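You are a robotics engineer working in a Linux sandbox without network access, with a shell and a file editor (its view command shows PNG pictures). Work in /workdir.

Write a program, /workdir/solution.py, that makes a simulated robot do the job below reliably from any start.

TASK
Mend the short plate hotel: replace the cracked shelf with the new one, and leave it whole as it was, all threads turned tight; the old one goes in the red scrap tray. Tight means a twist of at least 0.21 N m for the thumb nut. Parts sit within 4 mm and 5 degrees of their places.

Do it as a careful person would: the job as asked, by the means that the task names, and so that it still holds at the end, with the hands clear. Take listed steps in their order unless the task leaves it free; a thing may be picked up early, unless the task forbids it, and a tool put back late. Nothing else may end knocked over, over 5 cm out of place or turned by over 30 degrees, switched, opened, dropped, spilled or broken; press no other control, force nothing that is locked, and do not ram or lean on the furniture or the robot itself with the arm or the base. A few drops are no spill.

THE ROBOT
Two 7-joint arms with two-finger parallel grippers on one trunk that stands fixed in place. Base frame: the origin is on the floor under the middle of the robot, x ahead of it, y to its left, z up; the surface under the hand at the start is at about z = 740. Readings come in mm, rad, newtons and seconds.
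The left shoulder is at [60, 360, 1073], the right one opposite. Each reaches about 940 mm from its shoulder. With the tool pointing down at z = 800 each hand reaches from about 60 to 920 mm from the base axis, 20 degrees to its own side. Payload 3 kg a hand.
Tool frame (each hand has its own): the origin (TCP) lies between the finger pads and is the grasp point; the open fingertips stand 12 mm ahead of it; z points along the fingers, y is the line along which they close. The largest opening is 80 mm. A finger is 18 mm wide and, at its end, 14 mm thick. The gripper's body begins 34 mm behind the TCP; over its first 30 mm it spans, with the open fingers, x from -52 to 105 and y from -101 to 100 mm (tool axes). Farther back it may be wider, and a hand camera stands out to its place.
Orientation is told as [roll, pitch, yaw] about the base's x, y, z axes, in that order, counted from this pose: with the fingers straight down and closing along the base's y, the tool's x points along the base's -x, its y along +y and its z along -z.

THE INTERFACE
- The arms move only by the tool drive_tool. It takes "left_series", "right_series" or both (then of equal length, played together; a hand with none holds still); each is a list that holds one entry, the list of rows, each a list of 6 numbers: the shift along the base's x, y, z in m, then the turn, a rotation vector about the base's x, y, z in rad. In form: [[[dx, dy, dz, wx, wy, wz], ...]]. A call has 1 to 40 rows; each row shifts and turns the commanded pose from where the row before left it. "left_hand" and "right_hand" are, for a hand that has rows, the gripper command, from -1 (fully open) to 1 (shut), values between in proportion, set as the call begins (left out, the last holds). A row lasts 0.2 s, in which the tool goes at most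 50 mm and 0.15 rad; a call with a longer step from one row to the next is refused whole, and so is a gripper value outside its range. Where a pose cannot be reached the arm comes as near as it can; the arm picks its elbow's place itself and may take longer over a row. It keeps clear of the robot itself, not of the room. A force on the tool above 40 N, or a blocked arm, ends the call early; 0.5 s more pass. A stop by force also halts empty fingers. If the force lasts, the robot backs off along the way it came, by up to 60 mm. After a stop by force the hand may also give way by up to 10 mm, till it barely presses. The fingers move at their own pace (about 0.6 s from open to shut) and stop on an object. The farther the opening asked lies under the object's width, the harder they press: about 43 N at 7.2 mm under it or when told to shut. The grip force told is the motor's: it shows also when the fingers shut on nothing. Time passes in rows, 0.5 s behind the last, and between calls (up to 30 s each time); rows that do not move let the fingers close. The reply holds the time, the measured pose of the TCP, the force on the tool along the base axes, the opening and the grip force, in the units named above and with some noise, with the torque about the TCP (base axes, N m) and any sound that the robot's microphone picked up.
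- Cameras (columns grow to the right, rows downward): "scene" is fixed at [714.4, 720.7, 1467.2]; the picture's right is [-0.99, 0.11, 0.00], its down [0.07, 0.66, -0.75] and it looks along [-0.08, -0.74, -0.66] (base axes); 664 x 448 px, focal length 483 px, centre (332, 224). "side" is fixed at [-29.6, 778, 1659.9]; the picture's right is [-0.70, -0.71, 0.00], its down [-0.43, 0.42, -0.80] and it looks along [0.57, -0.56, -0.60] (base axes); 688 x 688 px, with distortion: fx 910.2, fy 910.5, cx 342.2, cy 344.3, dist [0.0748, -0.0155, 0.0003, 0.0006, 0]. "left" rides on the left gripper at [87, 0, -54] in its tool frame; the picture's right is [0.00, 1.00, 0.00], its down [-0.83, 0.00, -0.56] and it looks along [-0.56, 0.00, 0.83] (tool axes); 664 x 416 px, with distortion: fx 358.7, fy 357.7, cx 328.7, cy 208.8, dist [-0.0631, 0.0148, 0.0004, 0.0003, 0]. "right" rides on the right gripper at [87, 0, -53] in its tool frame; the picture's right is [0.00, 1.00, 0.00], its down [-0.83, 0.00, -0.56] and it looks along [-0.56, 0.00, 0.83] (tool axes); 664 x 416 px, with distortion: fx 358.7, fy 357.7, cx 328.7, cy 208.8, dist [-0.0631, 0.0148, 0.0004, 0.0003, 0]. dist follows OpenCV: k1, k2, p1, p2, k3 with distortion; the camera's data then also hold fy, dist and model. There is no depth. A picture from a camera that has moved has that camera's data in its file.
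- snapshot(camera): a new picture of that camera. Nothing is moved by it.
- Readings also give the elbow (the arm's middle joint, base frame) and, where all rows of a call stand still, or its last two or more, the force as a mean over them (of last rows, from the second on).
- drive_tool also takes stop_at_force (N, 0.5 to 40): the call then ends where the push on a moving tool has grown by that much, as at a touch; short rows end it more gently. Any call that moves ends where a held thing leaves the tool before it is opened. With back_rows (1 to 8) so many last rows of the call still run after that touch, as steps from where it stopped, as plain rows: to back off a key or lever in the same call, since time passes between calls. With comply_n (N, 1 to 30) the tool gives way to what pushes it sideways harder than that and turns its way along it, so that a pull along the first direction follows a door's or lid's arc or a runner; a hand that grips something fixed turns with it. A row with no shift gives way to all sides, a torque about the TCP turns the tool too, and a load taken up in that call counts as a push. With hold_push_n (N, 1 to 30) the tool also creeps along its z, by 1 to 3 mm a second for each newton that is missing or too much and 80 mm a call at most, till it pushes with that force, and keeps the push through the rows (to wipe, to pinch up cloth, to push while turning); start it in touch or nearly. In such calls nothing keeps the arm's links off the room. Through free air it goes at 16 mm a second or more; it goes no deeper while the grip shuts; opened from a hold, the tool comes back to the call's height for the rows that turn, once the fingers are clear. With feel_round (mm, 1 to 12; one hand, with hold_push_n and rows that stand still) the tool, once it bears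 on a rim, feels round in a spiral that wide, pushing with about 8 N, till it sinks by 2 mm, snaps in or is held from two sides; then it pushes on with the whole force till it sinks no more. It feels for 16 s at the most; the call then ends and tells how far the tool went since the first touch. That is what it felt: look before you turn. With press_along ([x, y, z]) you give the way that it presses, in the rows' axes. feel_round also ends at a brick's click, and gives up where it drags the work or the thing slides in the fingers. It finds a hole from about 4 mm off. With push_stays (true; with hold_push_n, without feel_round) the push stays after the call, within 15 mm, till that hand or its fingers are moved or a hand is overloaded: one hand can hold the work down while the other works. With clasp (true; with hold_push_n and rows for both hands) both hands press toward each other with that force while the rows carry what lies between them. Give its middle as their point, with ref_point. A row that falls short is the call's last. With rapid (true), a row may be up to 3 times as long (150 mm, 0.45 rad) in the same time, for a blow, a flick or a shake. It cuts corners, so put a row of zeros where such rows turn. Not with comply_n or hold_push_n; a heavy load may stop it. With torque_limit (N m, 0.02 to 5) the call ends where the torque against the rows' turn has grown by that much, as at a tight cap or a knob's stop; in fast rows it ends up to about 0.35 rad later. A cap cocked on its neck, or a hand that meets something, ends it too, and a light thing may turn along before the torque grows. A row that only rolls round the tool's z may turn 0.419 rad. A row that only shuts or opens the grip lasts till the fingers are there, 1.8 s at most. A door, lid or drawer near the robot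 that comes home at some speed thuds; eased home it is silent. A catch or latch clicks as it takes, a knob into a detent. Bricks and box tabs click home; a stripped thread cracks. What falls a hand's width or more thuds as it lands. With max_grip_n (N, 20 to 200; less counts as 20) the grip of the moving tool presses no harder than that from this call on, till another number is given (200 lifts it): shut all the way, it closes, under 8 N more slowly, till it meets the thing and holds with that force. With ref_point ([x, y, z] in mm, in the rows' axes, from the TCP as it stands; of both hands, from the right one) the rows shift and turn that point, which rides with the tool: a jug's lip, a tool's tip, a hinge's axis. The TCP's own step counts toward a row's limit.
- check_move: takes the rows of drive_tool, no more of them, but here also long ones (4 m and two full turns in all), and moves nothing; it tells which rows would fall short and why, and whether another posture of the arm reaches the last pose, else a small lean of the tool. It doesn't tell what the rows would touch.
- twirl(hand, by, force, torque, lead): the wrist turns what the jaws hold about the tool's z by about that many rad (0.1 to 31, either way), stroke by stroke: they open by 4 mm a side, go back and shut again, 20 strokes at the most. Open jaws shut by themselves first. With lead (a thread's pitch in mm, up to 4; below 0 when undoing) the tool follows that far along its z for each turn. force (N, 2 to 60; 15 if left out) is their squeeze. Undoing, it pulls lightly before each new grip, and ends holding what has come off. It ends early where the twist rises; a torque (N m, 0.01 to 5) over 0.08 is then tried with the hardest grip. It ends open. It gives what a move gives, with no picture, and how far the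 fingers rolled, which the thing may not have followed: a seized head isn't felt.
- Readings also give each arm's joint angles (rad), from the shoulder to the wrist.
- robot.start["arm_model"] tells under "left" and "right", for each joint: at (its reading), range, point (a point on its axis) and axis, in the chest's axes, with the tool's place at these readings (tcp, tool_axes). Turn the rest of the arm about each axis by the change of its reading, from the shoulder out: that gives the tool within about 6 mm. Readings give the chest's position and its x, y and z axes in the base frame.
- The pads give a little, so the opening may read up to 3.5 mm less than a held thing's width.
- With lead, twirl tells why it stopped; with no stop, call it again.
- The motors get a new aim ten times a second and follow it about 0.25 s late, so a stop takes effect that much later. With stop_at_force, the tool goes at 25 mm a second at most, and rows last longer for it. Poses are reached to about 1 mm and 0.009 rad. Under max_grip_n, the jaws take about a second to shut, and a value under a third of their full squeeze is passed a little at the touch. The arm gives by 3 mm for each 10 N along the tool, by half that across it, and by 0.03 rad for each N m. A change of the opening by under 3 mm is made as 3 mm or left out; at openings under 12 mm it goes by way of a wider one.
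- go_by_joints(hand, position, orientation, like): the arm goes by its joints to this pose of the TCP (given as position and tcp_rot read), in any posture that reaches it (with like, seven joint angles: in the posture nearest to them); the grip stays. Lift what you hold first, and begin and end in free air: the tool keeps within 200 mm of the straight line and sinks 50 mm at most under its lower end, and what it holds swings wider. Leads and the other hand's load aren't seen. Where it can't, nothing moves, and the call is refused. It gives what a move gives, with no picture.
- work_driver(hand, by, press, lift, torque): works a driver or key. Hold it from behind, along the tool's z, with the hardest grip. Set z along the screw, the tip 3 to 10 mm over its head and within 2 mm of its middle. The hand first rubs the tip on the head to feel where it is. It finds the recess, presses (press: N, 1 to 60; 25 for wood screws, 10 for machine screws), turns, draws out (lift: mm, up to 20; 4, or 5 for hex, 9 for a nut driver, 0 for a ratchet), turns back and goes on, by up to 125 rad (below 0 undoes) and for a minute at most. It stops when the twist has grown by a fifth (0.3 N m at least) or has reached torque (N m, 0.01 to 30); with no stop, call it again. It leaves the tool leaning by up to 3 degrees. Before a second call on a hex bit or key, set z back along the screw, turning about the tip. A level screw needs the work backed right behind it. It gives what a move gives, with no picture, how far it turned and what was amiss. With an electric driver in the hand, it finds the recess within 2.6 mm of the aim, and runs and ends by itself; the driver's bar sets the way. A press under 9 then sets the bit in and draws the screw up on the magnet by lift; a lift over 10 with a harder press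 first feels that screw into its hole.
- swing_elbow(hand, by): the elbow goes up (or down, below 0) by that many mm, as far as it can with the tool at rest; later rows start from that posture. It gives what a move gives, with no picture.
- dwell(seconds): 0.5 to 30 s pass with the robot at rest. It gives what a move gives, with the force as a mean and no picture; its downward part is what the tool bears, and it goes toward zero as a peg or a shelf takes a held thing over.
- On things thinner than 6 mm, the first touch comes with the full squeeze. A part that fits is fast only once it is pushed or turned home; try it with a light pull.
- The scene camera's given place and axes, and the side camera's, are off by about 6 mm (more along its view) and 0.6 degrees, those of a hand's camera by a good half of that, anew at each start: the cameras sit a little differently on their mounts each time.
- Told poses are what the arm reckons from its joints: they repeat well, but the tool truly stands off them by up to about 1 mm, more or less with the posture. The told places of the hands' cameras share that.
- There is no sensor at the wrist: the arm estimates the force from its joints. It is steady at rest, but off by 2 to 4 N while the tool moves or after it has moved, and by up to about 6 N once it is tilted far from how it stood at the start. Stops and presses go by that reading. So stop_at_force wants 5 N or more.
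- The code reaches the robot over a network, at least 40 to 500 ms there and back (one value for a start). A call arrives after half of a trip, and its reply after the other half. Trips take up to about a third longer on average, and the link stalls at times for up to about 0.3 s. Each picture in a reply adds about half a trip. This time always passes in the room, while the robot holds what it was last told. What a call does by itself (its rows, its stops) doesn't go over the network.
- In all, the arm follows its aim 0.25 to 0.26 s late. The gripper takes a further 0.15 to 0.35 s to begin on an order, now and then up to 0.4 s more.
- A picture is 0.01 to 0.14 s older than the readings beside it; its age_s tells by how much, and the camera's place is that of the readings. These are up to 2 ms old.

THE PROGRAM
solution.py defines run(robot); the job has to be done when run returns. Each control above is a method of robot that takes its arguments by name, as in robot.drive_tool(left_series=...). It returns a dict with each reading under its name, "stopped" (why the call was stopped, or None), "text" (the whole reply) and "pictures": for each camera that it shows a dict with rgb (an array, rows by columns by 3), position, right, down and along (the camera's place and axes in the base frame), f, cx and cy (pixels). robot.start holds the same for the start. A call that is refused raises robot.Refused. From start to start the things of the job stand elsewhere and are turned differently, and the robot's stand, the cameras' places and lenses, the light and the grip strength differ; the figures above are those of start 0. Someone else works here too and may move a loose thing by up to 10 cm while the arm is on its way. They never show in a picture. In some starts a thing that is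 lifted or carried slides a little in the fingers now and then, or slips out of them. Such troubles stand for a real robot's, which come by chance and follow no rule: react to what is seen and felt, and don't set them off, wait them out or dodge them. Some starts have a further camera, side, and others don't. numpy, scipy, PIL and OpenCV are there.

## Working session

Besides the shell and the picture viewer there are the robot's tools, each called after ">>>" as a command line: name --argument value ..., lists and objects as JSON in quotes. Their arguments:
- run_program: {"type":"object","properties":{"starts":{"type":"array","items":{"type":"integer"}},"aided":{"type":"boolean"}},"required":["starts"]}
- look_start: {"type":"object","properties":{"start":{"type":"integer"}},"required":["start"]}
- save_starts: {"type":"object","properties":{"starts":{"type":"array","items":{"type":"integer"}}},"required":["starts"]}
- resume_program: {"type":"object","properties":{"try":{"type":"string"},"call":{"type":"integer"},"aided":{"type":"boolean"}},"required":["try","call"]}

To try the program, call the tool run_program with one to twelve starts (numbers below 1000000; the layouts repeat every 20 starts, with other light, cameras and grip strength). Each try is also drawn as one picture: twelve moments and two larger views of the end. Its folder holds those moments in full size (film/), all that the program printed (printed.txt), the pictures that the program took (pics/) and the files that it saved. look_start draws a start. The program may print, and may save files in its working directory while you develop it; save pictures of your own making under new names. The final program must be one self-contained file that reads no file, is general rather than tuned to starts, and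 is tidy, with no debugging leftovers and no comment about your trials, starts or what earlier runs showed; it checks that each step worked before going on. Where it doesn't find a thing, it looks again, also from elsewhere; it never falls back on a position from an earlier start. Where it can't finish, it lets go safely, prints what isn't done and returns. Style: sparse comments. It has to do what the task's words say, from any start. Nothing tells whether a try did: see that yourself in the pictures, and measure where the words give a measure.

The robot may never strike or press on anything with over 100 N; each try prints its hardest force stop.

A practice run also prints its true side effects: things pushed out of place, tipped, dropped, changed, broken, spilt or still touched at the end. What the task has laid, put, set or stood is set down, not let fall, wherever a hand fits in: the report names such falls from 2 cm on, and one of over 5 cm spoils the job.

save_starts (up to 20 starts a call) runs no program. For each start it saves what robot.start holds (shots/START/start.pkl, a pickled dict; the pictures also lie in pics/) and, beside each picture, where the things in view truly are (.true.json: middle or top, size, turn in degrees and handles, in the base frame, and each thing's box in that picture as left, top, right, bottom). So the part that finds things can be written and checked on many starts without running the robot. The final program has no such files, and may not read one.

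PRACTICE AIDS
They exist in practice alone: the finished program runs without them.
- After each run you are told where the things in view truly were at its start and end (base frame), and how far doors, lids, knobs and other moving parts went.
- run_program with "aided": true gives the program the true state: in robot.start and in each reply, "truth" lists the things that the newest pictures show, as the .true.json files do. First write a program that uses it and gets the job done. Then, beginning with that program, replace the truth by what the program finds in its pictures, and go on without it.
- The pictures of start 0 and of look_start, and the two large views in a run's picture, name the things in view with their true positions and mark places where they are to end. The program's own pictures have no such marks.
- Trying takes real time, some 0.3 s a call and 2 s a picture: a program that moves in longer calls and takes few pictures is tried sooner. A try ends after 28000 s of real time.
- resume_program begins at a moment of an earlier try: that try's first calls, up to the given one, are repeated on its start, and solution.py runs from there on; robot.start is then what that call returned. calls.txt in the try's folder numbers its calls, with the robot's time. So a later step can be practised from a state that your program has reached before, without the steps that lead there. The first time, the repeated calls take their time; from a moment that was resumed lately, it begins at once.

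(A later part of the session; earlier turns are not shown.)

```bash
cd /workdir; grep -n "fit_shelf" runs/016_start3/log.txt | head; awk '/> fit_shelf/{f=1} f' runs/016_start3/log.txt | cut -c1-230 | head -90
```

```text
175:> fit_shelf new shelf  
200:> fit_shelf new shelf  
218:> fit_shelf new shelf  
236:> fit_shelf new shelf  
254:> fit_shelf new shelf  
272:> fit_shelf new shelf  
> fit_shelf new shelf  
> find new shelf
    r 364 drive [ 596.9 -486.5  974.3] y0.01 F[-1.5, 0.6, 0.9] w45.8 q7 -0.08 e-439  
    r 366 drive [ 557.3 -434.8 1070.5] y0.01 F[0.2, 0.3, 0.5] w45.8 q7 -0.32 e-309  
    r 367 drive [ 556.4 -435.4 1069.3] y0.01 F[0.5, 0.5, 0.5] w45.8 q7 -0.32 e-309  
    l 368 drive [ 460.8  208.  1069.5] y0.00 F[-0.4, 0.4, -0.1] w80.1 q7 0.35 e368 {'left_hand': -1.0} 
    l 370 drive [ 461.3  209.5 1070.8] y0.00 F[0.0, 0.9, 1.1] w80.1 q7 0.35 e368 {'left_hand': -1.0} 
  = candidates ['[513.6 234.3 740. ] h-80.3 t0.0']
    l 373 drive [ 440.   274.4 1069.8] y0.00 F[-0.4, 0.6, 1.9] w80.1 q7 0.24 e383  
    l 375 drive [ 440.5  273.1 1069.7] y0.01 F[-0.4, 0.6, 1.6] w80.1 q7 0.25 e383  
    r 377 drive [ 323.7 -267.  1070.4] y0.01 F[0.0, 0.7, 2.1] w79.8 q7 -0.28 e-186 {'right_hand': -1.0} 
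    r 378 drive [ 324.3 -266.2 1070.4] y-0.00 F[-0.9, 0.6, 1.7] w79.8 q7 -0.27 e-186 {'right_hand': -1.0} 
  = choose_spot new shelf [ -2.9 180. ] hotel [ 574.6 -205.   865. ] h90.5 t0.0 mount [2.3 1.2 2.8]
> relocate new shelf 
  = best_grip right 0
> take right new shelf 
    r 383 drive [471.1 121.5 995.8] y2.55 F[-0.4, -0.8, 1.2] w57.7 q7 -1.97 e-160 {'right_hand': -0.44999999999999996} 
Trying to fit the new shelf: the right arm fell short.
> let_go
> find new shelf
    r 388 drive [ 556.4 -435.1 1069.6] y0.01 F[0.7, 0.0, 1.9] w57.7 q7 -0.39 e-284  
    r 389 drive [ 556.1 -435.  1070.3] y0.01 F[0.0, -0.4, 1.5] w57.7 q7 -0.40 e-283  
    l 391 drive [ 437.5  151.1 1069.7] y-0.00 F[0.3, 0.8, 1.0] w80.1 q7 0.46 e361 {'left_hand': -1.0} 
    l 392 drive [ 437.6  151.5 1069.9] y-0.00 F[-0.1, 0.3, 1.0] w80.1 q7 0.46 e361 {'left_hand': -1.0} 
  = candidates ['[513.6 234.1 740. ] h-80.3 t0.0']
> fit_shelf new shelf  
    l 396 drive [ 440.4  274.4 1070.5] y0.01 F[-0.6, -0.2, 0.6] w80.1 q7 0.24 e381  
    l 397 drive [ 440.4  274.3 1070.5] y0.01 F[-0.7, -0.2, 0.8] w80.1 q7 0.24 e381  
    r 400 drive [ 324.2 -266.9 1070. ] y0.00 F[-0.6, -1.3, 0.7] w79.8 q7 -0.33 e-165 {'right_hand': -1.0} 
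    r 401 drive [ 323.9 -265.8 1069.9] y-0.01 F[-0.5, -0.4, -0.6] w79.8 q7 -0.31 e-165 {'right_hand': -1.0} 
  = choose_spot new shelf [ -2.9 180. ] hotel [ 574.6 -205.   865. ] h90.5 t0.0 mount [2.3 1.2 2.8]
> relocate new shelf 
  = best_grip right 0
> take right new shelf 
    r 407 drive [476.1 130.9 993.4] y2.64 F[1.4, -3.1, 2.4] w57.7 q7 -1.56 e-262 {'right_hand': -0.44999999999999996} 
Trying to fit the new shelf: the right arm fell short.
> let_go
> find new shelf
    r 411 drive [ 554.9 -434.6 1069.7] y0.00 F[0.7, -0.3, -0.5] w57.7 q7 -0.19 e-356  
    r 412 drive [ 556.1 -434.9 1069.9] y0.01 F[-0.2, -0.1, 0.4] w57.7 q7 -0.18 e-356  
    l 414 drive [ 438.1  150.6 1069.5] y0.00 F[-0.9, 0.7, 0.7] w80.1 q7 0.46 e359 {'left_hand': -1.0} 
    l 415 drive [ 438.   151.9 1069.7] y0.00 F[-0.5, -0.1, 2.1] w80.1 q7 0.46 e360 {'left_hand': -1.0} 
  = candidates ['[513.3 234.1 740. ] h-80.3 t0.0']
> fit_shelf new shelf  
    l 419 drive [ 439.2  273.5 1070.3] y0.01 F[-1.2, -0.6, 0.9] w80.1 q7 0.26 e384  
    l 420 drive [ 441.2  273.5 1069.6] y0.01 F[-1.4, -0.7, 1.5] w80.1 q7 0.25 e383  
    r 423 drive [ 324.1 -266.5 1069.4] y0.00 F[0.0, 0.3, 0.1] w79.8 q7 0.02 e-304 {'right_hand': -1.0} 
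    r 424 drive [ 324.6 -266.4 1070.5] y-0.01 F[0.0, 0.8, -0.1] w79.8 q7 0.02 e-303 {'right_hand': -1.0} 
  = choose_spot new shelf [ -2.9 180. ] hotel [ 574.6 -205.   865. ] h90.5 t0.0 mount [2.3 1.2 2.8]
> relocate new shelf 
  = best_grip right 0
> take right new shelf 
    r 429 drive [473.6 126.1 994.9] y2.60 F[-0.5, -1.7, 0.3] w57.7 q7 -1.54 e-259 {'right_hand': -0.44999999999999996} ['stops so far: 1, the hardest at 40 N', 'stopped in row 21 (right hand): the force on the tool passed its limi
Trying to fit the new shelf: the right arm was stopped: stopped in row 21 (right hand): the force on the tool passed its limit at 40 N (the readings are from after the stop); the commanded pose is now the measured one.
> let_go
> find new shelf
    r 434 drive [ 557.4 -434.  1070.7] y0.01 F[-0.5, -1.0, 2.1] w57.7 q7 -0.17 e-359  ['stops so far: 1, the hardest at 40 N']
    r 435 drive [ 556.9 -435.1 1070.5] y0.01 F[-0.3, -1.0, 2.3] w57.7 q7 -0.18 e-359  ['stops so far: 1, the hardest at 40 N']
    l 436 drive [ 437.2  151.9 1069.7] y-0.00 F[-0.3, -0.7, 2.4] w80.1 q7 0.47 e361 {'left_hand': -1.0} ['stops so far: 1, the hardest at 40 N']
    l 438 drive [ 437.3  151.4 1070.3] y-0.00 F[-2.4, 0.7, 0.8] w80.1 q7 0.46 e362 {'left_hand': -1.0} ['stops so far: 1, the hardest at 40 N']
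  = candidates ['[513.3 234.5 740. ] h-80.3 t0.0']
> fit_shelf new shelf  
    l 441 drive [ 439.9  273.8 1070. ] y0.01 F[-0.2, 0.2, -0.3] w80.1 q7 0.25 e382  ['stops so far: 1, the hardest at 40 N']
    l 443 drive [ 440.8  273.8 1070.1] y0.01 F[-0.6, -0.6, 0.8] w80.1 q7 0.25 e381  ['stops so far: 1, the hardest at 40 N']
    r 445 drive [ 323.2 -267.4 1069.4] y-0.00 F[0.1, -0.6, 0.9] w79.8 q7 0.06 e-319 {'right_hand': -1.0} ['stops so far: 1, the hardest at 40 N']
    r 446 drive [ 324.  -265.6 1070.4] y-0.00 F[0.5, -1.0, 1.2] w79.8 q7 0.06 e-319 {'right_hand': -1.0} ['stops so far: 1, the hardest at 40 N']
  = choose_spot new shelf [ -2.9 180. ] hotel [ 574.6 -205.   865. ] h90.5 t0.0 mount [2.3 1.2 2.8]
> relocate new shelf 
  = best_grip right 0
> take right new shelf 
    r 451 drive [476.5 132.8 993.1] y2.66 F[0.1, -5.4, 0.0] w57.7 q7 -1.63 e-252 {'right_hand': -0.44999999999999996} ['stops so far: 1, the hardest at 40 N']
Trying to fit the new shelf: the right arm fell short.
> let_go
> find new shelf
    r 456 drive [ 555.4 -434.9 1069. ] y0.00 F[-0.1, -0.3, 0.7] w57.7 q7 -0.17 e-362  ['stops so far: 1, the hardest at 40 N']
    r 457 drive [ 557.1 -435.2 1070.4] y0.00 F[-0.1, -0.1, -0.8] w57.7 q7 -0.17 e-362  ['stops so far: 1, the hardest at 40 N']
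    l 459 drive [ 437.8  151.6 1069.9] y0.00 F[0.2, -0.1, 1.8] w80.1 q7 0.46 e360 {'left_hand': -1.0} ['stops so far: 1, the hardest at 40 N']
    l 460 drive [ 437.7  151.7 1069.8] y0.00 F[0.1, 0.2, 1.7] w80.1 q7 0.46 e361 {'left_hand': -1.0} ['stops so far: 1, the hardest at 40 N']
  = candidates ['[513.3 234.2 740. ] h-80.3 t0.0']
> fit_shelf new shelf  
    l 464 drive [ 439.9  274.6 1070.8] y0.01 F[-1.3, 0.0, 0.8] w80.1 q7 0.24 e380  ['stops so far: 1, the hardest at 40 N']
    l 465 drive [ 440.3  273.3 1069.6] y0.01 F[0.2, -0.4, 0.4] w80.1 q7 0.24 e379  ['stops so far: 1, the hardest at 40 N']
    r 467 drive [ 324.  -266.5 1069.4] y0.00 F[0.3, -0.4, -1.1] w79.8 q7 0.08 e-331 {'right_hand': -1.0} ['stops so far: 1, the hardest at 40 N']
    r 468 drive [ 324.1 -266.6 1070.3] y0.01 F[0.7, 0.3, -0.9] w79.8 q7 0.08 e-330 {'right_hand': -1.0} ['stops so far: 1, the hardest at 40 N']
  = choose_spot new shelf [ -2.9 180. ] hotel [ 574.6 -205.   865. ] h90.5 t0.0 mount [2.3 1.2 2.8]
> relocate new shelf 
  = best_grip right 0
> take right new shelf 
    r 474 drive [474.9 130.4 993.7] y2.62 F[0.6, -4.9, 0.6] w57.7 q7 -1.60 e-250 {'right_hand': -0.44999999999999996} ['stops so far: 1, the hardest at 40 N']
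Trying to fit the new shelf: the right arm fell short.
```

```bash
cd /workdir; for s in 1 10; do echo "=== $s"; n=$(grep -n "Trying" runs/016_start$s/log.txt | head -1 | cut -d: -f1); sed -n "$((n-22)),$((n+50))p" runs/016_start$s/log.txt | cut -c1-200; done
```

```text
=== 1
    r 244 drive [ 653.4 -364.4  975.1] y0.01 F[-0.1, 1.7, 0.0] w58.2 q7 -0.03 e-356  
    r 246 drive [ 495.9 -175.  1069.1] y-0.00 F[-0.1, 0.4, 1.2] w80.1 q7 0.38 e-347 {'right_hand': -1.0} 
    r 247 drive [ 496.  -175.  1070.2] y-0.00 F[0.1, 0.5, 1.1] w80.1 q7 0.38 e-347 {'right_hand': -1.0} 
  = choose_spot top shelf [-290.  240.] hotel [ 775.3 -104.3  865. ] h90.1 t0.0 mount [-0.9 -0.2 -1.4]
> take right top shelf 
    r 250 drive [ 775.1 -104.   973.6] y0.01 F[0.4, 0.9, 0.7] w58.0 q7 0.36 e-273 {'right_hand': -0.44999999999999996} 
    r 251 drive [ 775.3 -104.5  939.9] y0.01 F[-0.2, 0.8, 0.9] w58.0 q7 0.37 e-272 {'right_hand': -0.44999999999999996} 
  = match top shelf [ 775.  -105.1  865.9] h89.9 t1.5 share 0.75 moved [-0.9  0.3  0.9]
    r 252 drive [ 774.5 -105.   940.7] y-0.00 F[-0.1, 0.8, 1.2] w58.0 q7 0.38 e-272  
    r 255 drive [ 775.  -104.9  895.3] y-0.00 F[0.9, 0.7, 1.8] w58.0 q7 0.38 e-269 {'stop_at_force': 10} 
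    r 256 drive [ 775.1 -105.   894.5] y-0.01 F[1.4, 2.2, 0.8] w35.8 q7 0.38 e-269 {'right_hand': 1.0} 
    r 257 drive [ 775.1 -105.   894.5] y-0.01 F[1.4, 2.2, 0.8] w35.8 q7 0.38 e-269  
  = match top shelf [ 774.2 -105.1  866. ] h89.2 t0.7 share 0.64 moved [-0.   0.8  1. ]
  = measure_load slid [-0.1  0.8  1.5 -0.3  0.6 -0.1]
> carry right 
    r 261 drive [ 775.2 -105.6  954.9] y-0.01 F[0.4, 1.7, -0.7] w35.6 q7 0.38 e-272 {'stop_at_force': 20} 
    r 264 drive [ 537.9 -395.4  955.8] y0.01 F[0.5, 1.1, -0.2] w35.3 q7 -0.11 e-366  
> set_down right 
      T shelf [536.0, -311.0, 930.0] -89.0 1
  = match top shelf [ 532.6 -391.6  924.4] h94.0 t3.7 share 0.23 moved [ 3.4  4.3 -3. ]
  = measure_load slid [ -0.3   1.  -11.6  -1.4   2.   -0.4]
    r 269 drive [ 536.6 -394.6  888.8] y0.00 F[1.2, 1.4, 1.0] w0.0 q7 -0.10 e-367  ['heard: thud', 'stopped in row 3 (right hand): the held thing left the tool; the commanded pose is now the measured 
Trying to put the top shelf aside: the top shelf slipped out of the fingers.
> let_go
    r 270 drive [ 536.5 -394.6  888.5] y0.00 F[1.2, 1.4, 0.7] w52.1 q7 -0.10 e-367 {'right_hand': -0.30000000000000004} 
    r 272 drive [ 536.5 -394.6  888.5] y0.00 F[1.1, 1.4, 0.7] w52.1 q7 -0.10 e-367  
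    r 273 drive [ 536.2 -394.4  975.1] y0.00 F[0.8, 0.9, 0.2] w52.1 q7 -0.09 e-365  
> find top shelf
    r 274 drive [ 446.  -310.7 1069.6] y-0.00 F[0.0, 1.2, 0.9] w80.1 q7 0.10 e-358 {'right_hand': -1.0} 
    r 275 drive [ 445.9 -310.3 1069.7] y-0.00 F[0.2, 1.2, 0.7] w80.1 q7 0.10 e-358 {'right_hand': -1.0} 
      T shelf [536.0, -315.0, 757.0] -88.0 0
  = candidates ['[ 540.1 -399.3  740. ] h92.2 t0.0']
> park_top
> scrap
> unstack cracked shelf 
    r 279 drive [ 495.6 -174.4 1070.1] y-0.00 F[0.5, 0.6, 1.1] w80.1 q7 0.35 e-339 {'right_hand': -1.0} 
    r 280 drive [ 495.4 -174.4 1069.9] y-0.00 F[0.4, 0.6, 1.1] w80.1 q7 0.35 e-339 {'right_hand': -1.0} 
  = choose_spot cracked shelf [ -2.9 180. ] hotel [ 775.3 -104.3  865. ] h90.1 t0.0 mount [-0.9 -0.2 -1.4]
> take right cracked shelf 
    r 285 drive [ 775.9 -134.   975. ] y-1.57 F[-0.9, 1.9, 2.4] w70.0 q7 1.35 e-337 {'right_hand': -0.75} 
    r 286 drive [ 775.6 -134.6  889.9] y-1.57 F[-1.4, 1.7, 2.0] w70.0 q7 1.24 e-336 {'right_hand': -0.75} 
  = match cracked shelf [ 775.5 -105.   830.6] h90.0 t1.2 share 0.75 moved [-0.8 -0.2  0.6]
    r 287 drive [ 775.5 -134.3  890.4] y-1.57 F[-1.6, 1.7, 1.9] w70.0 q7 1.24 e-336  
    r 290 drive [ 775.2 -105.2  851.7] y-1.57 F[-0.3, 1.6, 0.9] w70.0 q7 1.25 e-322 {'stop_at_force': 10} 
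    r 291 drive [ 775.1 -105.   852.2] y-1.58 F[-0.1, 1.3, 0.8] w70.0 q7 1.24 e-323  
    r 292 drive [ 776.4 -105.4  852.1] y-1.57 F[-0.4, 1.0, 0.9] w70.0 q7 1.24 e-324  
    r 293 drive [ 774.9 -105.1  851.9] y-1.57 F[-0.4, 1.6, 0.8] w70.0 q7 1.25 e-322  
    r 294 drive [ 775.3 -104.2  852. ] y-1.57 F[0.1, 1.5, 1.6] w70.0 q7 1.24 e-323  
    r 296 drive [ 775.2 -104.2  852. ] y-1.57 F[0.2, 1.4, 1.6] w35.8 q7 1.24 e-323 {'right_hand': 1.0} 
    r 297 drive [ 775.2 -104.2  852. ] y-1.57 F[0.3, 1.5, 1.7] w35.8 q7 1.24 e-323  
  = match cracked shelf [ 775.6 -104.9  830.9] h90.0 t1.4 share 0.71 moved [ 0.1 -0.1  0.9]
  = measure_load slid [-0.8 -0.3  0.9  0.3  1.5  0.1]
> carry right 
    r 302 drive [ 775.3 -104.5  947.7] y-1.57 F[0.0, 1.9, -0.4] w35.8 q7 1.35 e-326 {'stop_at_force': 20} 
    r 304 drive [ 594.8 -107.8  947.8] y-1.57 F[-0.2, 1.5, 0.4] w35.8 q7 1.06 e-335  
> set_down right 
      T cracked shelf [595.0, -24.0, 944.0] -90.0 1
  = match cracked shelf [ 595.3 -107.6  926.4] h90.2 t0.3 share 0.72 moved [ 0.3 -0.1 -0.3]
  = measure_load slid [-0.5 -0.5  0.6  0.2  1.5  0.1]
    r 306 drive [ 595.5 -107.4  801.5] y-1.57 F[0.5, 0.8, 1.5] w35.8 q7 0.79 e-331  
      T cracked shelf [594.0, -24.0, 798.0] -90.0 1
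  = match cracked shelf [ 594.9 -107.9  780.2] h90.2 t0.3 share 0.77 moved [-0.7  1.1  0.2]
  = measure_load slid [-1.1  0.6  0.8  0.3  1.6  0.1]
    r 308 drive [ 595.5 -107.2  767.9] y-1.57 F[-0.7, 1.6, 0.3] w35.8 q7 0.73 e-331  
    r 310 drive [ 596.  -107.3  761.7] y-1.57 F[-0.6, 1.2, 2.3] w35.8 q7 0.72 e-330 {'stop_at_force': 6} ['stopped in row 6 (right hand): the force on the tool changed by as much as was asked; the com
> leave right  
    r 311 drive [ 596.  -107.3  761.7] y-1.57 F[-0.7, 1.1, 1.7] w69.7 q7 0.72 e-330 {'right_hand': -0.75} 
    r 312 drive [ 596.  -107.3  761.7] y-1.57 F[-0.6, 1.1, 1.7] w69.7 q7 0.72 e-330  
    r 313 drive [ 595.2 -137.5  799.8] y-1.57 F[0.8, 1.9, 1.9] w69.7 q7 0.75 e-342  
      T cracked shelf [596.0, -24.0, 757.0] -90.0 0
  = match cracked shelf [ 596.4 -106.9  739.7] h90.2 t0.2 share 0.90 moved [ 0.5 -1.1 -0.3]
    r 315 drive [ 594.9 -137.3  975.1] y-1.57 F[-1.2, 1.2, 2.2] w69.7 q7 1.08 e-342  
    r 320 drive [ 706.1 -303.4 1069.8] y-0.01 F[0.0, 2.2, 0.5] w79.8 q7 0.12 e-356 {'right_hand': -1.0} 
=== 10
  = match thumb nut [ 554.2 -363.7  738.7] h89.9 t0.7 share 0.86 moved [ 0.1  0.3 -1.3]
> park_top
> unstack top shelf 
    r 242 drive [ 552.7 -364.4  974.7] y-0.00 F[1.7, 0.0, -0.1] w58.3 q7 -0.01 e-361  
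    r 244 drive [ 394.6 -173.4 1070.5] y-0.00 F[2.4, -1.2, 2.3] w80.0 q7 0.40 e-362 {'right_hand': -1.0} 
    r 244 drive [ 394.9 -173.5 1070.4] y0.01 F[2.3, -0.9, 1.8] w80.0 q7 0.39 e-362 {'right_hand': -1.0} 
  = choose_spot top shelf [-290.  240.] hotel [ 674.8 -104.   865. ] h89.9 t0.0 mount [-2.   2.5  0.5]
> take right top shelf 
    r 247 drive [ 675.4 -104.8  973.1] y-0.00 F[1.3, 1.4, 1.7] w58.0 q7 0.46 e-300 {'right_hand': -0.44999999999999996} 
    r 248 drive [ 674.3 -103.6  941.3] y-0.00 F[1.5, 1.1, 1.4] w58.0 q7 0.47 e-297 {'right_hand': -0.44999999999999996} 
  = match top shelf [ 674.6 -104.9  865.6] h90.0 t1.0 share 0.67 moved [-0.9  0.2  0.6]
    r 249 drive [ 675.2 -105.   940.1] y-0.00 F[0.8, 1.1, 1.7] w58.0 q7 0.47 e-298  
    r 252 drive [ 674.9 -104.9  894.5] y-0.00 F[2.7, 1.2, 2.4] w58.0 q7 0.49 e-293 {'stop_at_force': 10} 
    r 253 drive [ 673.8 -104.6  894.6] y-0.00 F[2.7, 0.3, 2.3] w58.0 q7 0.48 e-293  
    r 254 drive [ 674.7 -104.9  895.5] y-0.00 F[2.0, 0.4, 1.2] w58.0 q7 0.48 e-293  
    r 256 drive [ 674.5 -104.5  895.6] y0.00 F[2.5, 1.3, 2.2] w35.7 q7 0.48 e-293 {'right_hand': 1.0} 
    r 257 drive [ 674.5 -104.5  895.6] y0.00 F[2.5, 1.5, 2.0] w35.7 q7 0.48 e-293  
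  = match top shelf [ 673.8 -104.8  866.2] h89.7 t1.1 share 0.56 moved [0.1 0.7 1.2]
  = measure_load slid [-0.2  0.6  0.6 -0.2  1.1 -0.4]
> carry right 
    r 260 drive [ 674.8 -105.2  955.8] y0.00 F[2.7, 1.2, -2.3] w35.7 q7 0.46 e-299 {'stop_at_force': 20} 
    r 263 drive [ 493.7 -323.   955.6] y0.00 F[2.8, 1.3, 0.6] w0.0 q7 0.04 e-352  ['heard: thud', 'stopped in row 10 (right hand): the held thing left the tool; the commanded pose is now the measured 
Trying to put the top shelf aside: the top shelf slipped out of the fingers.
> let_go
    r 264 drive [ 493.6 -323.   955.5] y0.00 F[2.5, 0.9, 0.4] w51.7 q7 0.04 e-352 {'right_hand': -0.30000000000000004} 
    r 265 drive [ 493.6 -322.9  955.5] y0.00 F[2.6, 0.8, 0.4] w51.7 q7 0.04 e-352  
    r 266 drive [ 493.3 -322.8  975.3] y0.00 F[0.5, 0.2, 1.2] w51.7 q7 0.04 e-352  
> find top shelf
    r 268 drive [ 403.5 -238.9 1070. ] y-0.00 F[0.9, 0.8, 0.0] w79.6 q7 0.22 e-353 {'right_hand': -1.0} 
    r 268 drive [ 403.7 -238.9 1069.9] y0.01 F[0.6, 0.7, 0.2] w79.6 q7 0.22 e-353 {'right_hand': -1.0} 
      T shelf [515.0, -213.0, 757.0] -89.0 0
  = candidates ['[ 515.7 -297.9  740. ] h90.4 t0.0']
> park_top
    r 272 drive [ 394.3 -173.5 1069.3] y-0.00 F[-0.5, 0.1, 0.4] w79.6 q7 0.36 e-349 {'right_hand': -1.0} 
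    r 273 drive [ 395.4 -174.  1070.2] y-0.00 F[0.0, 0.5, -0.4] w79.6 q7 0.35 e-349 {'right_hand': -1.0} 
  = choose_spot top shelf [-290.  240.] hotel [ 674.8 -104.   865. ] h89.9 t0.0 mount [-2.   2.5  0.5]
> relocate top shelf 
  = best_grip right 0
> take right top shelf 
    r 275 drive [ 515.5 -298.5  975.1] y0.01 F[0.1, 1.9, 0.0] w57.8 q7 0.11 e-348 {'right_hand': -0.44999999999999996} 
    r 277 drive [ 515.2 -297.6  814.7] y0.01 F[2.0, 0.2, -0.1] w57.8 q7 0.20 e-351 {'right_hand': -0.44999999999999996} 
  = match top shelf [ 515.5 -297.2  740.6] h90.3 t0.3 share 0.89 moved [0.7 0.2 0.6]
    r 278 drive [ 515.5 -296.8  814.6] y0.00 F[0.8, 0.6, -0.4] w57.8 q7 0.20 e-351  
    r 280 drive [ 515.8 -297.7  770.6] y0.00 F[0.7, -0.7, 2.3] w57.8 q7 0.23 e-349 {'stop_at_force': 10} 
    r 282 drive [ 515.4 -297.5  769.7] y0.00 F[0.7, -0.3, 1.9] w57.8 q7 0.24 e-348  
    r 283 drive [ 515.3 -297.4  769.7] y0.01 F[1.0, -0.6, 2.1] w35.7 q7 0.24 e-348 {'right_hand': 1.0} 
    r 284 drive [ 515.4 -297.3  769.7] y0.01 F[0.5, 0.5, 1.9] w35.7 q7 0.24 e-348  
      T shelf [515.0, -214.0, 758.0] -89.0 0
  = match top shelf [ 514.9 -297.4  740.5] h90.3 t0.3 share 0.70 moved [-0.2  0.6  0.5]
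  = measure_load slid [-0.   0.6  0.8  0.1  0.1 -0.1]
> carry right 
  = route ['[ 514.9 -297.4  802. ] h90.3 t0.0', '[ 434.4 -393.7  802. ] h89.9 t0.0']
    r 286 drive [ 515.4 -297.3  785.3] y0.00 F[1.2, 0.5, -1.3] w35.7 q7 0.24 e-348 {'stop_at_force': 20} 
    r 287 drive [ 514.9 -297.4  830.8] y0.01 F[1.1, 0.6, -0.3] w35.7 q7 0.18 e-352  
    r 289 drive [ 435.1 -393.3  831.6] y0.01 F[1.0, 2.0, -0.8] w35.7 q7 -0.09 e-371  
> set_down right  
      T shelf [435.0, -309.0, 820.0] -89.0 1
  = match top shelf [ 434.1 -393.2  802.7] h90.1 t0.3 share 0.59 moved [-0.   0.4  0.3]
  = measure_load slid [-0.   1.   1.1  0.2  0.1 -0.3]
    r 290 drive [ 435.5 -393.9  808.6] y-0.00 F[1.0, 0.7, 0.1] w35.7 q7 -0.06 e-376  
      T shelf [436.0, -310.0, 797.0] -90.0 0
  = match top shelf [ 434.3 -393.6  780. ] h89.5 t0.3 share 0.60 moved [0.3 0.3 0.3]
  = measure_load slid [ 0.3  1.3  1.4  0.5  0.1 -0.3]
    r 291 drive [ 435.7 -393.9  774.3] y0.01 F[1.0, 1.5, 1.5] w35.7 q7 -0.03 e-381  
    r 293 drive [ 436.5 -394.9  769.6] y0.01 F[1.3, 1.6, 2.8] w35.7 q7 -0.03 e-381 {'stop_at_force': 6} ['stopped in row 5 (right hand): the force on the tool changed by as much as was asked; the comm
> leave right  
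    r 294 drive [ 435.6 -394.2  769.8] y0.01 F[1.5, 1.2, 3.0] w57.8 q7 -0.03 e-381 {'right_hand': -0.44999999999999996} 
    r 295 drive [ 435.6 -394.1  769.8] y0.01 F[1.4, 1.3, 2.9] w57.8 q7 -0.03 e-381  
    r 297 drive [ 435.2 -394.5  814.3] y0.01 F[2.1, 0.2, 1.5] w57.8 q7 -0.07 e-375  
      T shelf [435.0, -311.0, 757.0] -89.0 0
  = match top shelf [ 435.3 -394.5  740.8] h90.4 t0.2 share 0.87 moved [-0.8 -0.9  0.8]
> scrap
> unstack cracked shelf 
```

```bash
cd /workdir; cat runs/016_start1/printed.txt | tail -12 | cut -c1-400; for s in 9 16; do echo "=== $s"; n=$(grep -n "Trying" runs/016_start$s/log.txt | head -1 | cut -d: -f1); sed -n "$((n-24)),$((n+22))p" runs/016_start$s/log.txt | cut -c1-170; done
```

```text
Trying to put the top shelf aside: the top shelf slipped out of the fingers.
The hotel is mended and the cracked shelf is in the scrap tray.
=== 9
    r 379 drive [ 555.9 -333.9 1069.7] y0.01 F[0.3, 0.9, 0.0] w45.6 q7 -0.64 e-107  
    l 380 drive [ 461.2  310.3 1069.4] y0.00 F[-0.7, -0.5, -1.6] w80.1 q7 0.15 e377 {'left_hand': -1.0} 
    l 382 drive [ 461.   310.6 1069.5] y0.00 F[-0.6, -0.5, -1.6] w80.1 q7 0.15 e377 {'left_hand': -1.0} 
      T yellow well insert [540.0, 565.0, 753.0] -90.0 0
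  = candidates ['[570.6 133.5 740. ] h79.0 t0.0']
    l 386 drive [ 440.2  375.3 1070.8] y0.00 F[0.1, -1.2, 0.2] w80.1 q7 0.03 e384  
    l 387 drive [ 440.5  376.  1069.7] y0.01 F[-0.6, -1.1, 0.6] w80.1 q7 0.04 e383  
    r 389 drive [ 294.4 -175.3 1069.5] y0.00 F[0.2, 0.2, 0.1] w79.8 q7 -0.22 e-140 {'right_hand': -1.0} 
    r 391 drive [ 294.9 -175.  1070.4] y0.00 F[0.1, 0.5, -0.2] w79.8 q7 -0.22 e-140 {'right_hand': -1.0} 
  = choose_spot new shelf [ -2.9 180. ] hotel [ 574.1 -103.6  865. ] h90.4 t0.0 mount [ 0.1  1.9 -1.7]
> relocate new shelf 
  = best_grip left 4
> take left new shelf 
    r 394 drive [ 556.3 -334.4 1069.8] y0.00 F[0.3, -0.1, 1.1] w79.8 q7 -0.56 e-132  
    r 395 drive [ 555.7 -332.8 1069.6] y0.00 F[0.1, -0.5, 1.3] w79.8 q7 -0.56 e-131  
    l 399 drive [576.2 157.2 973.9] y-1.76 F[-0.8, -1.2, -1.1] w58.0 q7 -1.40 e311 {'left_hand': -0.44999999999999996} 
    l 401 drive [575.1 157.9 800.1] y-1.76 F[-0.6, -0.2, 0.3] w58.0 q7 -1.45 e268 {'left_hand': -0.44999999999999996} 
  = match new shelf [570.9 136.3 742.4] h79.2 t0.7 share 0.79 moved [2.8 0.3 2.4]
    l 402 drive [575.8 160.2 800.3] y-1.76 F[-0.3, -1.5, -0.7] w58.0 q7 -1.45 e269  
    l 405 drive [575.3 161.1 755.2] y-1.75 F[-0.2, -0.1, -1.5] w58.0 q7 -1.45 e260 {'stop_at_force': 10} 
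    l 407 drive [575.2 161.  755.2] y-1.75 F[-0.4, -0.5, -1.8] w35.6 q7 -1.45 e260 {'left_hand': 1.0} 
    l 408 drive [575.3 161.  755.2] y-1.75 F[-1.1, -1.3, -2.0] w35.6 q7 -1.45 e260  
      T new shelf [586.0, 216.0, 758.0] -102.0 0
  = match new shelf [569.  136.8 742.1] h78.7 t0.3 share 0.00 moved [0.2 1.9 2.1]
Trying to fit the new shelf: the new shelf doesn't show in the fingers.
> let_go
> carry left 
  = route ['[570.9 136.3 926.5] h79.2 t0.0', '[ 394.2 -107.9  926.5] h90.4 t0.0']
    l 414 drive [575.1 160.8 770.3] y-1.75 F[0.8, -1.4, -3.9] w35.6 q7 -1.45 e263 {'stop_at_force': 20} 
    l 416 drive [575.1 161.6 941.9] y-1.75 F[-0.8, -0.6, -2.4] w35.6 q7 -1.40 e306  
    l 420 drive [394.1 -83.2 941.9] y-1.56 F[-0.9, -0.9, -2.5] w35.6 q7 -0.61 e253  
> set_down left 
      T new shelf [395.0, -26.0, 944.0] -90.0 0
  = match new shelf [ 392.3 -107.8  928.3] h89.6 t0.5 share 0.00 moved [0.5 2.2 1.6]
Letting go: the new shelf doesn't show in the fingers.
    l 432 drive [394.6 -83.2 755.3] y-1.56 F[-3.4, -1.5, 1.0] w35.6 q7 -0.57 e172 {'stop_at_force': 6} ['stopped in row 6 (left hand): the force on the tool changed by as
    l 433 drive [394.6 -83.2 755.2] y-1.56 F[-3.2, -1.8, 0.0] w51.5 q7 -0.57 e172 {'left_hand': -0.30000000000000004} 
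    l 434 drive [394.6 -83.2 755.2] y-1.56 F[-3.2, -1.8, 0.1] w51.5 q7 -0.57 e172  
    l 436 drive [394.9 -82.5 974.5] y-1.56 F[-0.8, -1.7, -1.1] w51.5 q7 -0.62 e264  
> find new shelf
    l 440 drive [ 496.7  218.8 1071.5] y0.00 F[-1.3, -1.6, -1.1] w79.5 q7 0.34 e371 {'left_hand': -1.0} 
    l 441 drive [ 496.8  218.2 1069.3] y-0.00 F[-1.0, -1.2, -1.2] w79.5 q7 0.34 e371 {'left_hand': -1.0} 
      T new shelf [395.0, -27.0, 757.0] -90.0 0
  = candidates []
  = candidates []
  = candidates ['[ 394.1 -109.8  740. ] h89.6 t0.0']
    l 450 drive [ 439.8  375.3 1070.6] y0.01 F[-0.3, -1.8, -1.3] w79.5 q7 0.11 e408  
=== 16
  = candidates []
  = candidates ['[441.4  70.1 740. ] h120.2 t0.0']
    l 375 drive [ 308.4  142.3 1070.1] y0.00 F[1.1, 2.2, 0.2] w80.0 q7 0.51 e390 {'left_hand': -1.0} 
    l 376 drive [ 309.5  142.8 1070.1] y-0.00 F[0.6, 1.9, 0.4] w80.0 q7 0.51 e389 {'left_hand': -1.0} 
  = candidates ['[435.3  89.3 740. ] h120.6 t0.0']
    l 381 drive [ 446.4  376.3 1069.4] y-0.00 F[1.1, 1.8, -1.9] w80.0 q7 -0.01 e372  
    l 382 drive [ 446.9  375.4 1070.6] y-0.00 F[1.7, 1.5, 0.2] w80.0 q7 0.00 e372  
    r 384 drive [ 293.9 -174.2 1070.3] y-0.00 F[0.1, -1.3, -0.7] w79.5 q7 -0.21 e-142 {'right_hand': -1.0} 
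    r 385 drive [ 294.9 -173.9 1070.2] y-0.00 F[-0.6, -1.1, -1.2] w79.5 q7 -0.21 e-141 {'right_hand': -1.0} 
  = choose_spot new shelf [ -2.9 180. ] hotel [ 574.8 -104.9  865. ] h89.8 t0.0 mount [-1.5  1.4 -3.2]
> relocate new shelf 
  = best_grip left 4
> take left new shelf 
    r 388 drive [ 553.8 -335.8 1069.4] y0.00 F[-1.1, -1.1, -0.6] w79.5 q7 -0.57 e-133  
    r 389 drive [ 554.1 -334.1 1070.6] y-0.01 F[-0.5, -1.6, -1.3] w79.5 q7 -0.56 e-130  
    l 392 drive [423.  110.  974.4] y-1.04 F[1.2, 2.0, -0.3] w58.0 q7 -0.46 e339 {'left_hand': -0.44999999999999996} 
    l 394 drive [422.5 111.8 800.7] y-1.04 F[0.0, 0.4, -1.4] w58.0 q7 -0.36 e277 {'left_hand': -0.44999999999999996} 
  = match new shelf [435.2  87.6 739. ] h120.6 t0.3 share 0.72 moved [-1.4  0.9 -1. ]
    l 395 drive [422.9 108.6 799.7] y-1.04 F[0.9, 0.5, -0.3] w58.0 q7 -0.35 e275  
    l 398 drive [422.1 109.3 754.9] y-1.04 F[1.4, 1.7, -0.2] w58.0 q7 -0.32 e255 {'stop_at_force': 10} 
    l 400 drive [422.2 109.3 754. ] y-1.04 F[0.6, 0.8, -0.2] w35.7 q7 -0.32 e254 {'left_hand': 1.0} 
    l 401 drive [422.1 109.4 754. ] y-1.04 F[1.8, 1.6, -0.8] w35.7 q7 -0.32 e254  
      T new shelf [392.0, 161.0, 758.0] -60.0 0
  = match new shelf [433.4  86.7 739.2] h120.4 t0.4 share 0.00 moved [ 0.1  2.  -0.8]
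Trying to fit the new shelf: the new shelf doesn't show in the fingers.
> let_go
> carry left 
  = route ['[435.2  87.6 926.5] h120.6 t0.0', '[ 394.8 -107.   926.5] h89.8 t0.0']
    l 406 drive [422.4 109.6 769.4] y-1.04 F[0.8, 0.7, -2.5] w35.7 q7 -0.33 e262 {'stop_at_force': 20} 
    l 408 drive [421.5 109.3 940.5] y-1.04 F[1.0, 1.1, -1.1] w35.7 q7 -0.45 e328  
    l 410 drive [395.  -81.9 940.3] y-1.57 F[1.0, 1.8, -1.8] w35.7 q7 -0.59 e260  
> set_down left 
      T new shelf [395.0, -22.0, 937.0] -90.0 3
  = match new shelf [ 393.  -107.8  923.9] h90.0 t2.8 share 0.00 moved [-0.5  2.  -2.4]
Letting go: the new shelf doesn't show in the fingers.
    l 422 drive [395.9 -82.3 756.8] y-1.57 F[0.1, 2.7, -0.3] w35.7 q7 -0.47 e185 {'stop_at_force': 6} ['stopped in row 6 (left hand): the force on the tool changed by as 
    l 424 drive [395.9 -82.3 756.8] y-1.57 F[0.7, 2.8, -2.2] w51.9 q7 -0.47 e185 {'left_hand': -0.30000000000000004} 
    l 425 drive [395.9 -82.3 756.8] y-1.57 F[0.6, 2.9, -2.1] w51.9 q7 -0.47 e185  
    l 427 drive [395.3 -82.  974.4] y-1.57 F[1.0, 3.6, -0.4] w51.9 q7 -0.60 e267  
> find new shelf
    l 430 drive [ 303.2  159.9 1070.1] y0.00 F[0.4, 0.4, -0.1] w79.8 q7 0.53 e412 {'left_hand': -1.0} 
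    l 431 drive [ 303.   159.8 1070. ] y-0.00 F[-0.8, 0.5, -0.3] w79.8 q7 0.53 e413 {'left_hand': -1.0} 
      T new shelf [396.0, -23.0, 757.0] -90.0 0
  = candidates ['[ 396.4 -106.2  740. ] h90.3 t0.0']
> fit_shelf new shelf  
> take right new shelf 
    l 436 drive [ 446.7  376.1 1070.2] y-0.01 F[-0.5, 1.3, 0.6] w79.8 q7 0.03 e386  
```

```bash
cd /workdir; grep -n "Trying\|Letting" runs/016_start9/log.txt; n=$(grep -n "slide down" runs/016_start9/log.txt | head -1 | cut -d: -f1); sed -n "$((n-42)),$((n+6))p" runs/016_start9/log.txt | cut -c1-290
```

```text
207:Trying to fit the new shelf: the new shelf doesn't show in the fingers.
217:Letting go: the new shelf doesn't show in the fingers.
268:Trying to fit the new shelf: the new shelf doesn't slide down the post.
328:Trying to fit the new shelf: the new shelf doesn't slide down the post.
  = candidates []
  = candidates []
  = candidates ['[ 394.1 -109.8  740. ] h89.6 t0.0']
    l 450 drive [ 439.8  375.3 1070.6] y0.01 F[-0.3, -1.8, -1.3] w79.5 q7 0.11 e408  
    l 451 drive [ 441.2  375.7 1069.5] y0.00 F[0.3, -0.9, -1.9] w79.5 q7 0.10 e407  
    r 454 drive [ 304.3  -25.8 1069.2] y0.00 F[-0.5, 0.7, 0.1] w79.8 q7 0.09 e-139 {'right_hand': -1.0} 
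    r 455 drive [ 304.5  -26.  1070.2] y-0.01 F[-0.8, 1.3, 0.6] w79.8 q7 0.09 e-139 {'right_hand': -1.0} 
  = candidates ['[ 394.4 -108.8  740. ] h90.2 t0.0']
> fit_shelf new shelf  
> take right new shelf 
    r 462 drive [ 395.  -138.2  975. ] y-1.57 F[1.4, 0.8, -0.7] w69.7 q7 0.93 e-107 {'right_hand': -0.75} 
    r 464 drive [ 394.9 -138.   800.3] y-1.57 F[1.2, 0.7, -1.5] w69.7 q7 0.62 e-71 {'right_hand': -0.75} 
  = match new shelf [ 394.6 -109.3  741.6] h90.1 t0.1 share 0.93 moved [-0.6 -0.1  1.6]
    r 466 drive [ 394.5 -139.7  800.2] y-1.56 F[1.4, 1.4, -1.2] w69.7 q7 0.62 e-71  
    r 469 drive [ 393.9 -109.4  761.7] y-1.57 F[1.7, 0.6, -0.4] w69.7 q7 0.62 e-63 {'stop_at_force': 10} 
    r 470 drive [ 395.1 -109.8  761.7] y-1.57 F[-0.1, 1.2, -0.6] w69.7 q7 0.62 e-63  
    r 471 drive [ 394.8 -108.6  762.7] y-1.57 F[1.4, 1.0, -2.1] w69.7 q7 0.63 e-62  
    r 472 drive [ 394.3 -109.6  761.6] y-1.57 F[2.2, 1.7, -1.6] w69.7 q7 0.63 e-62  
    r 475 drive [ 394.1 -109.5  761.6] y-1.56 F[1.8, 1.7, -0.7] w35.8 q7 0.62 e-61 {'right_hand': 1.0} 
    r 476 drive [ 394.2 -109.5  761.6] y-1.56 F[2.1, 1.3, -0.8] w35.8 q7 0.62 e-61  
      T new shelf [395.0, -27.0, 758.0] -90.0 0
  = match new shelf [ 394.4 -109.7  742.2] h90.1 t0.3 share 0.79 moved [-0.4  0.2  2.2]
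  = measure_load slid [-0.2 -0.2  2.6 -0.1  0.3 -0.2]
> carry right 
    r 478 drive [ 394.3 -109.7  776.1] y-1.57 F[1.4, 0.6, -3.4] w35.8 q7 0.64 e-66 {'stop_at_force': 20} 
    r 480 drive [ 394.6 -109.5  946.4] y-1.57 F[1.5, 1.1, -3.6] w35.8 q7 0.93 e-117  
    r 483 drive [ 574.3 -104.4  945.8] y-1.57 F[0.9, 0.4, -2.5] w35.8 q7 0.94 e-104  
      T new shelf [575.0, -21.0, 942.0] -90.0 0
  = match new shelf [ 574.6 -104.3  925.9] h90.1 t0.2 share 0.76 moved [ 0.2 -0.2 -0.5]
  = measure_load slid [-0.  -0.4  2.1 -0.2  0.2 -0.2]
    r 485 drive [ 574.6 -103.6  946.1] y-1.56 F[1.6, 1.2, -2.3] w35.8 q7 0.93 e-104  
  = match new shelf [ 574.4 -103.8  926.5] h90.6 t0.0 share 0.76 moved [-0.2  0.5  0.3]
  = measure_load slid [-0.2  0.1  2.4 -0.2  0.2 -0.2]
    r 487 drive [ 575.3 -103.9  938.5] y-1.56 F[2.2, 0.3, -2.1] w35.8 q7 0.93 e-103  
    r 492 drive [ 574.7 -103.9  852.3] y-1.56 F[0.7, 2.3, 2.0] w35.8 q7 0.83 e-90 {'stop_at_force': 10} ['stopped in row 25 (right hand): the force on the tool changed by as much as was asked; the commanded pose now ']
    r 496 drive [ 574.2 -103.9  852.1] y-1.56 F[2.3, 2.8, 1.8] w35.8 q7 0.83 e-91 {'hold_push_n': 10, 'feel_round': 4, 'press_along': [0, 0, -1]} ['the right tool went since the first touch: [-0.5, 0.0, -0.1]', 'stopped in row 3 (right hand): it sank and bears again, or is held from two si
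    r 498 drive [ 574.3 -103.9  852.2] y-1.56 F[1.5, 2.7, 1.8] w35.8 q7 0.83 e-91 {'stop_at_force': 10} ['stopped in row 3 (right hand): the force on the tool changed by as much as was asked; the commanded pose now l']
    r 503 drive [ 574.7 -103.6  852.2] y-1.56 F[0.8, 0.5, 0.5] w35.8 q7 0.83 e-92 {'hold_push_n': 10, 'feel_round': 4, 'press_along': [0, 0, -1]} ['the right tool went since the first touch: [0.3, 0.4, 0.0]', 'stopped in row 3 (right hand): it sank and bears again, or is held from two side
    r 504 drive [ 574.7 -103.8  852.3] y-1.56 F[1.4, 1.4, 0.9] w35.8 q7 0.83 e-92 {'stop_at_force': 10} ['stopped in row 2 (right hand): the force on the tool changed by as much as was asked; the commanded pose now l']
    r 510 drive [ 574.2 -103.9  852.1] y-1.56 F[1.5, 2.3, -0.6] w35.8 q7 0.82 e-93 {'hold_push_n': 10, 'feel_round': 4, 'press_along': [0, 0, -1]} ['the right tool went since the first touch: [-0.5, -0.1, -0.1]', 'stopped in row 3 (right hand): it sank and bears again, or is held from two 
    r 512 drive [ 574.2 -103.8  852.3] y-1.56 F[1.4, 1.8, 1.3] w35.8 q7 0.82 e-94 {'stop_at_force': 10} ['stopped in row 3 (right hand): the force on the tool changed by as much as was asked; the commanded pose now l']
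    r 529 drive [ 574.7 -103.6  851.9] y-1.56 F[-1.4, 0.2, 6.4] w35.8 q7 0.82 e-98 {'hold_push_n': 10, 'feel_round': 4, 'press_along': [0, 0, -1]} ['the right tool went since the first touch: [0.5, 0.2, -0.4]']
Trying to fit the new shelf: the new shelf doesn't slide down the post.
> let_go
> carry right 
    r 534 drive [ 575.  -103.1  943.5] y-1.56 F[1.4, 1.6, -3.8] w35.8 q7 0.93 e-114 {'stop_at_force': 20} 
    r 536 drive [ 394.6 -107.5  947.4] y-1.56 F[1.4, -0.1, -2.5] w35.8 q7 0.92 e-132  
> set_down right 
      T new shelf [395.0, -25.0, 943.0] -90.0 0
```

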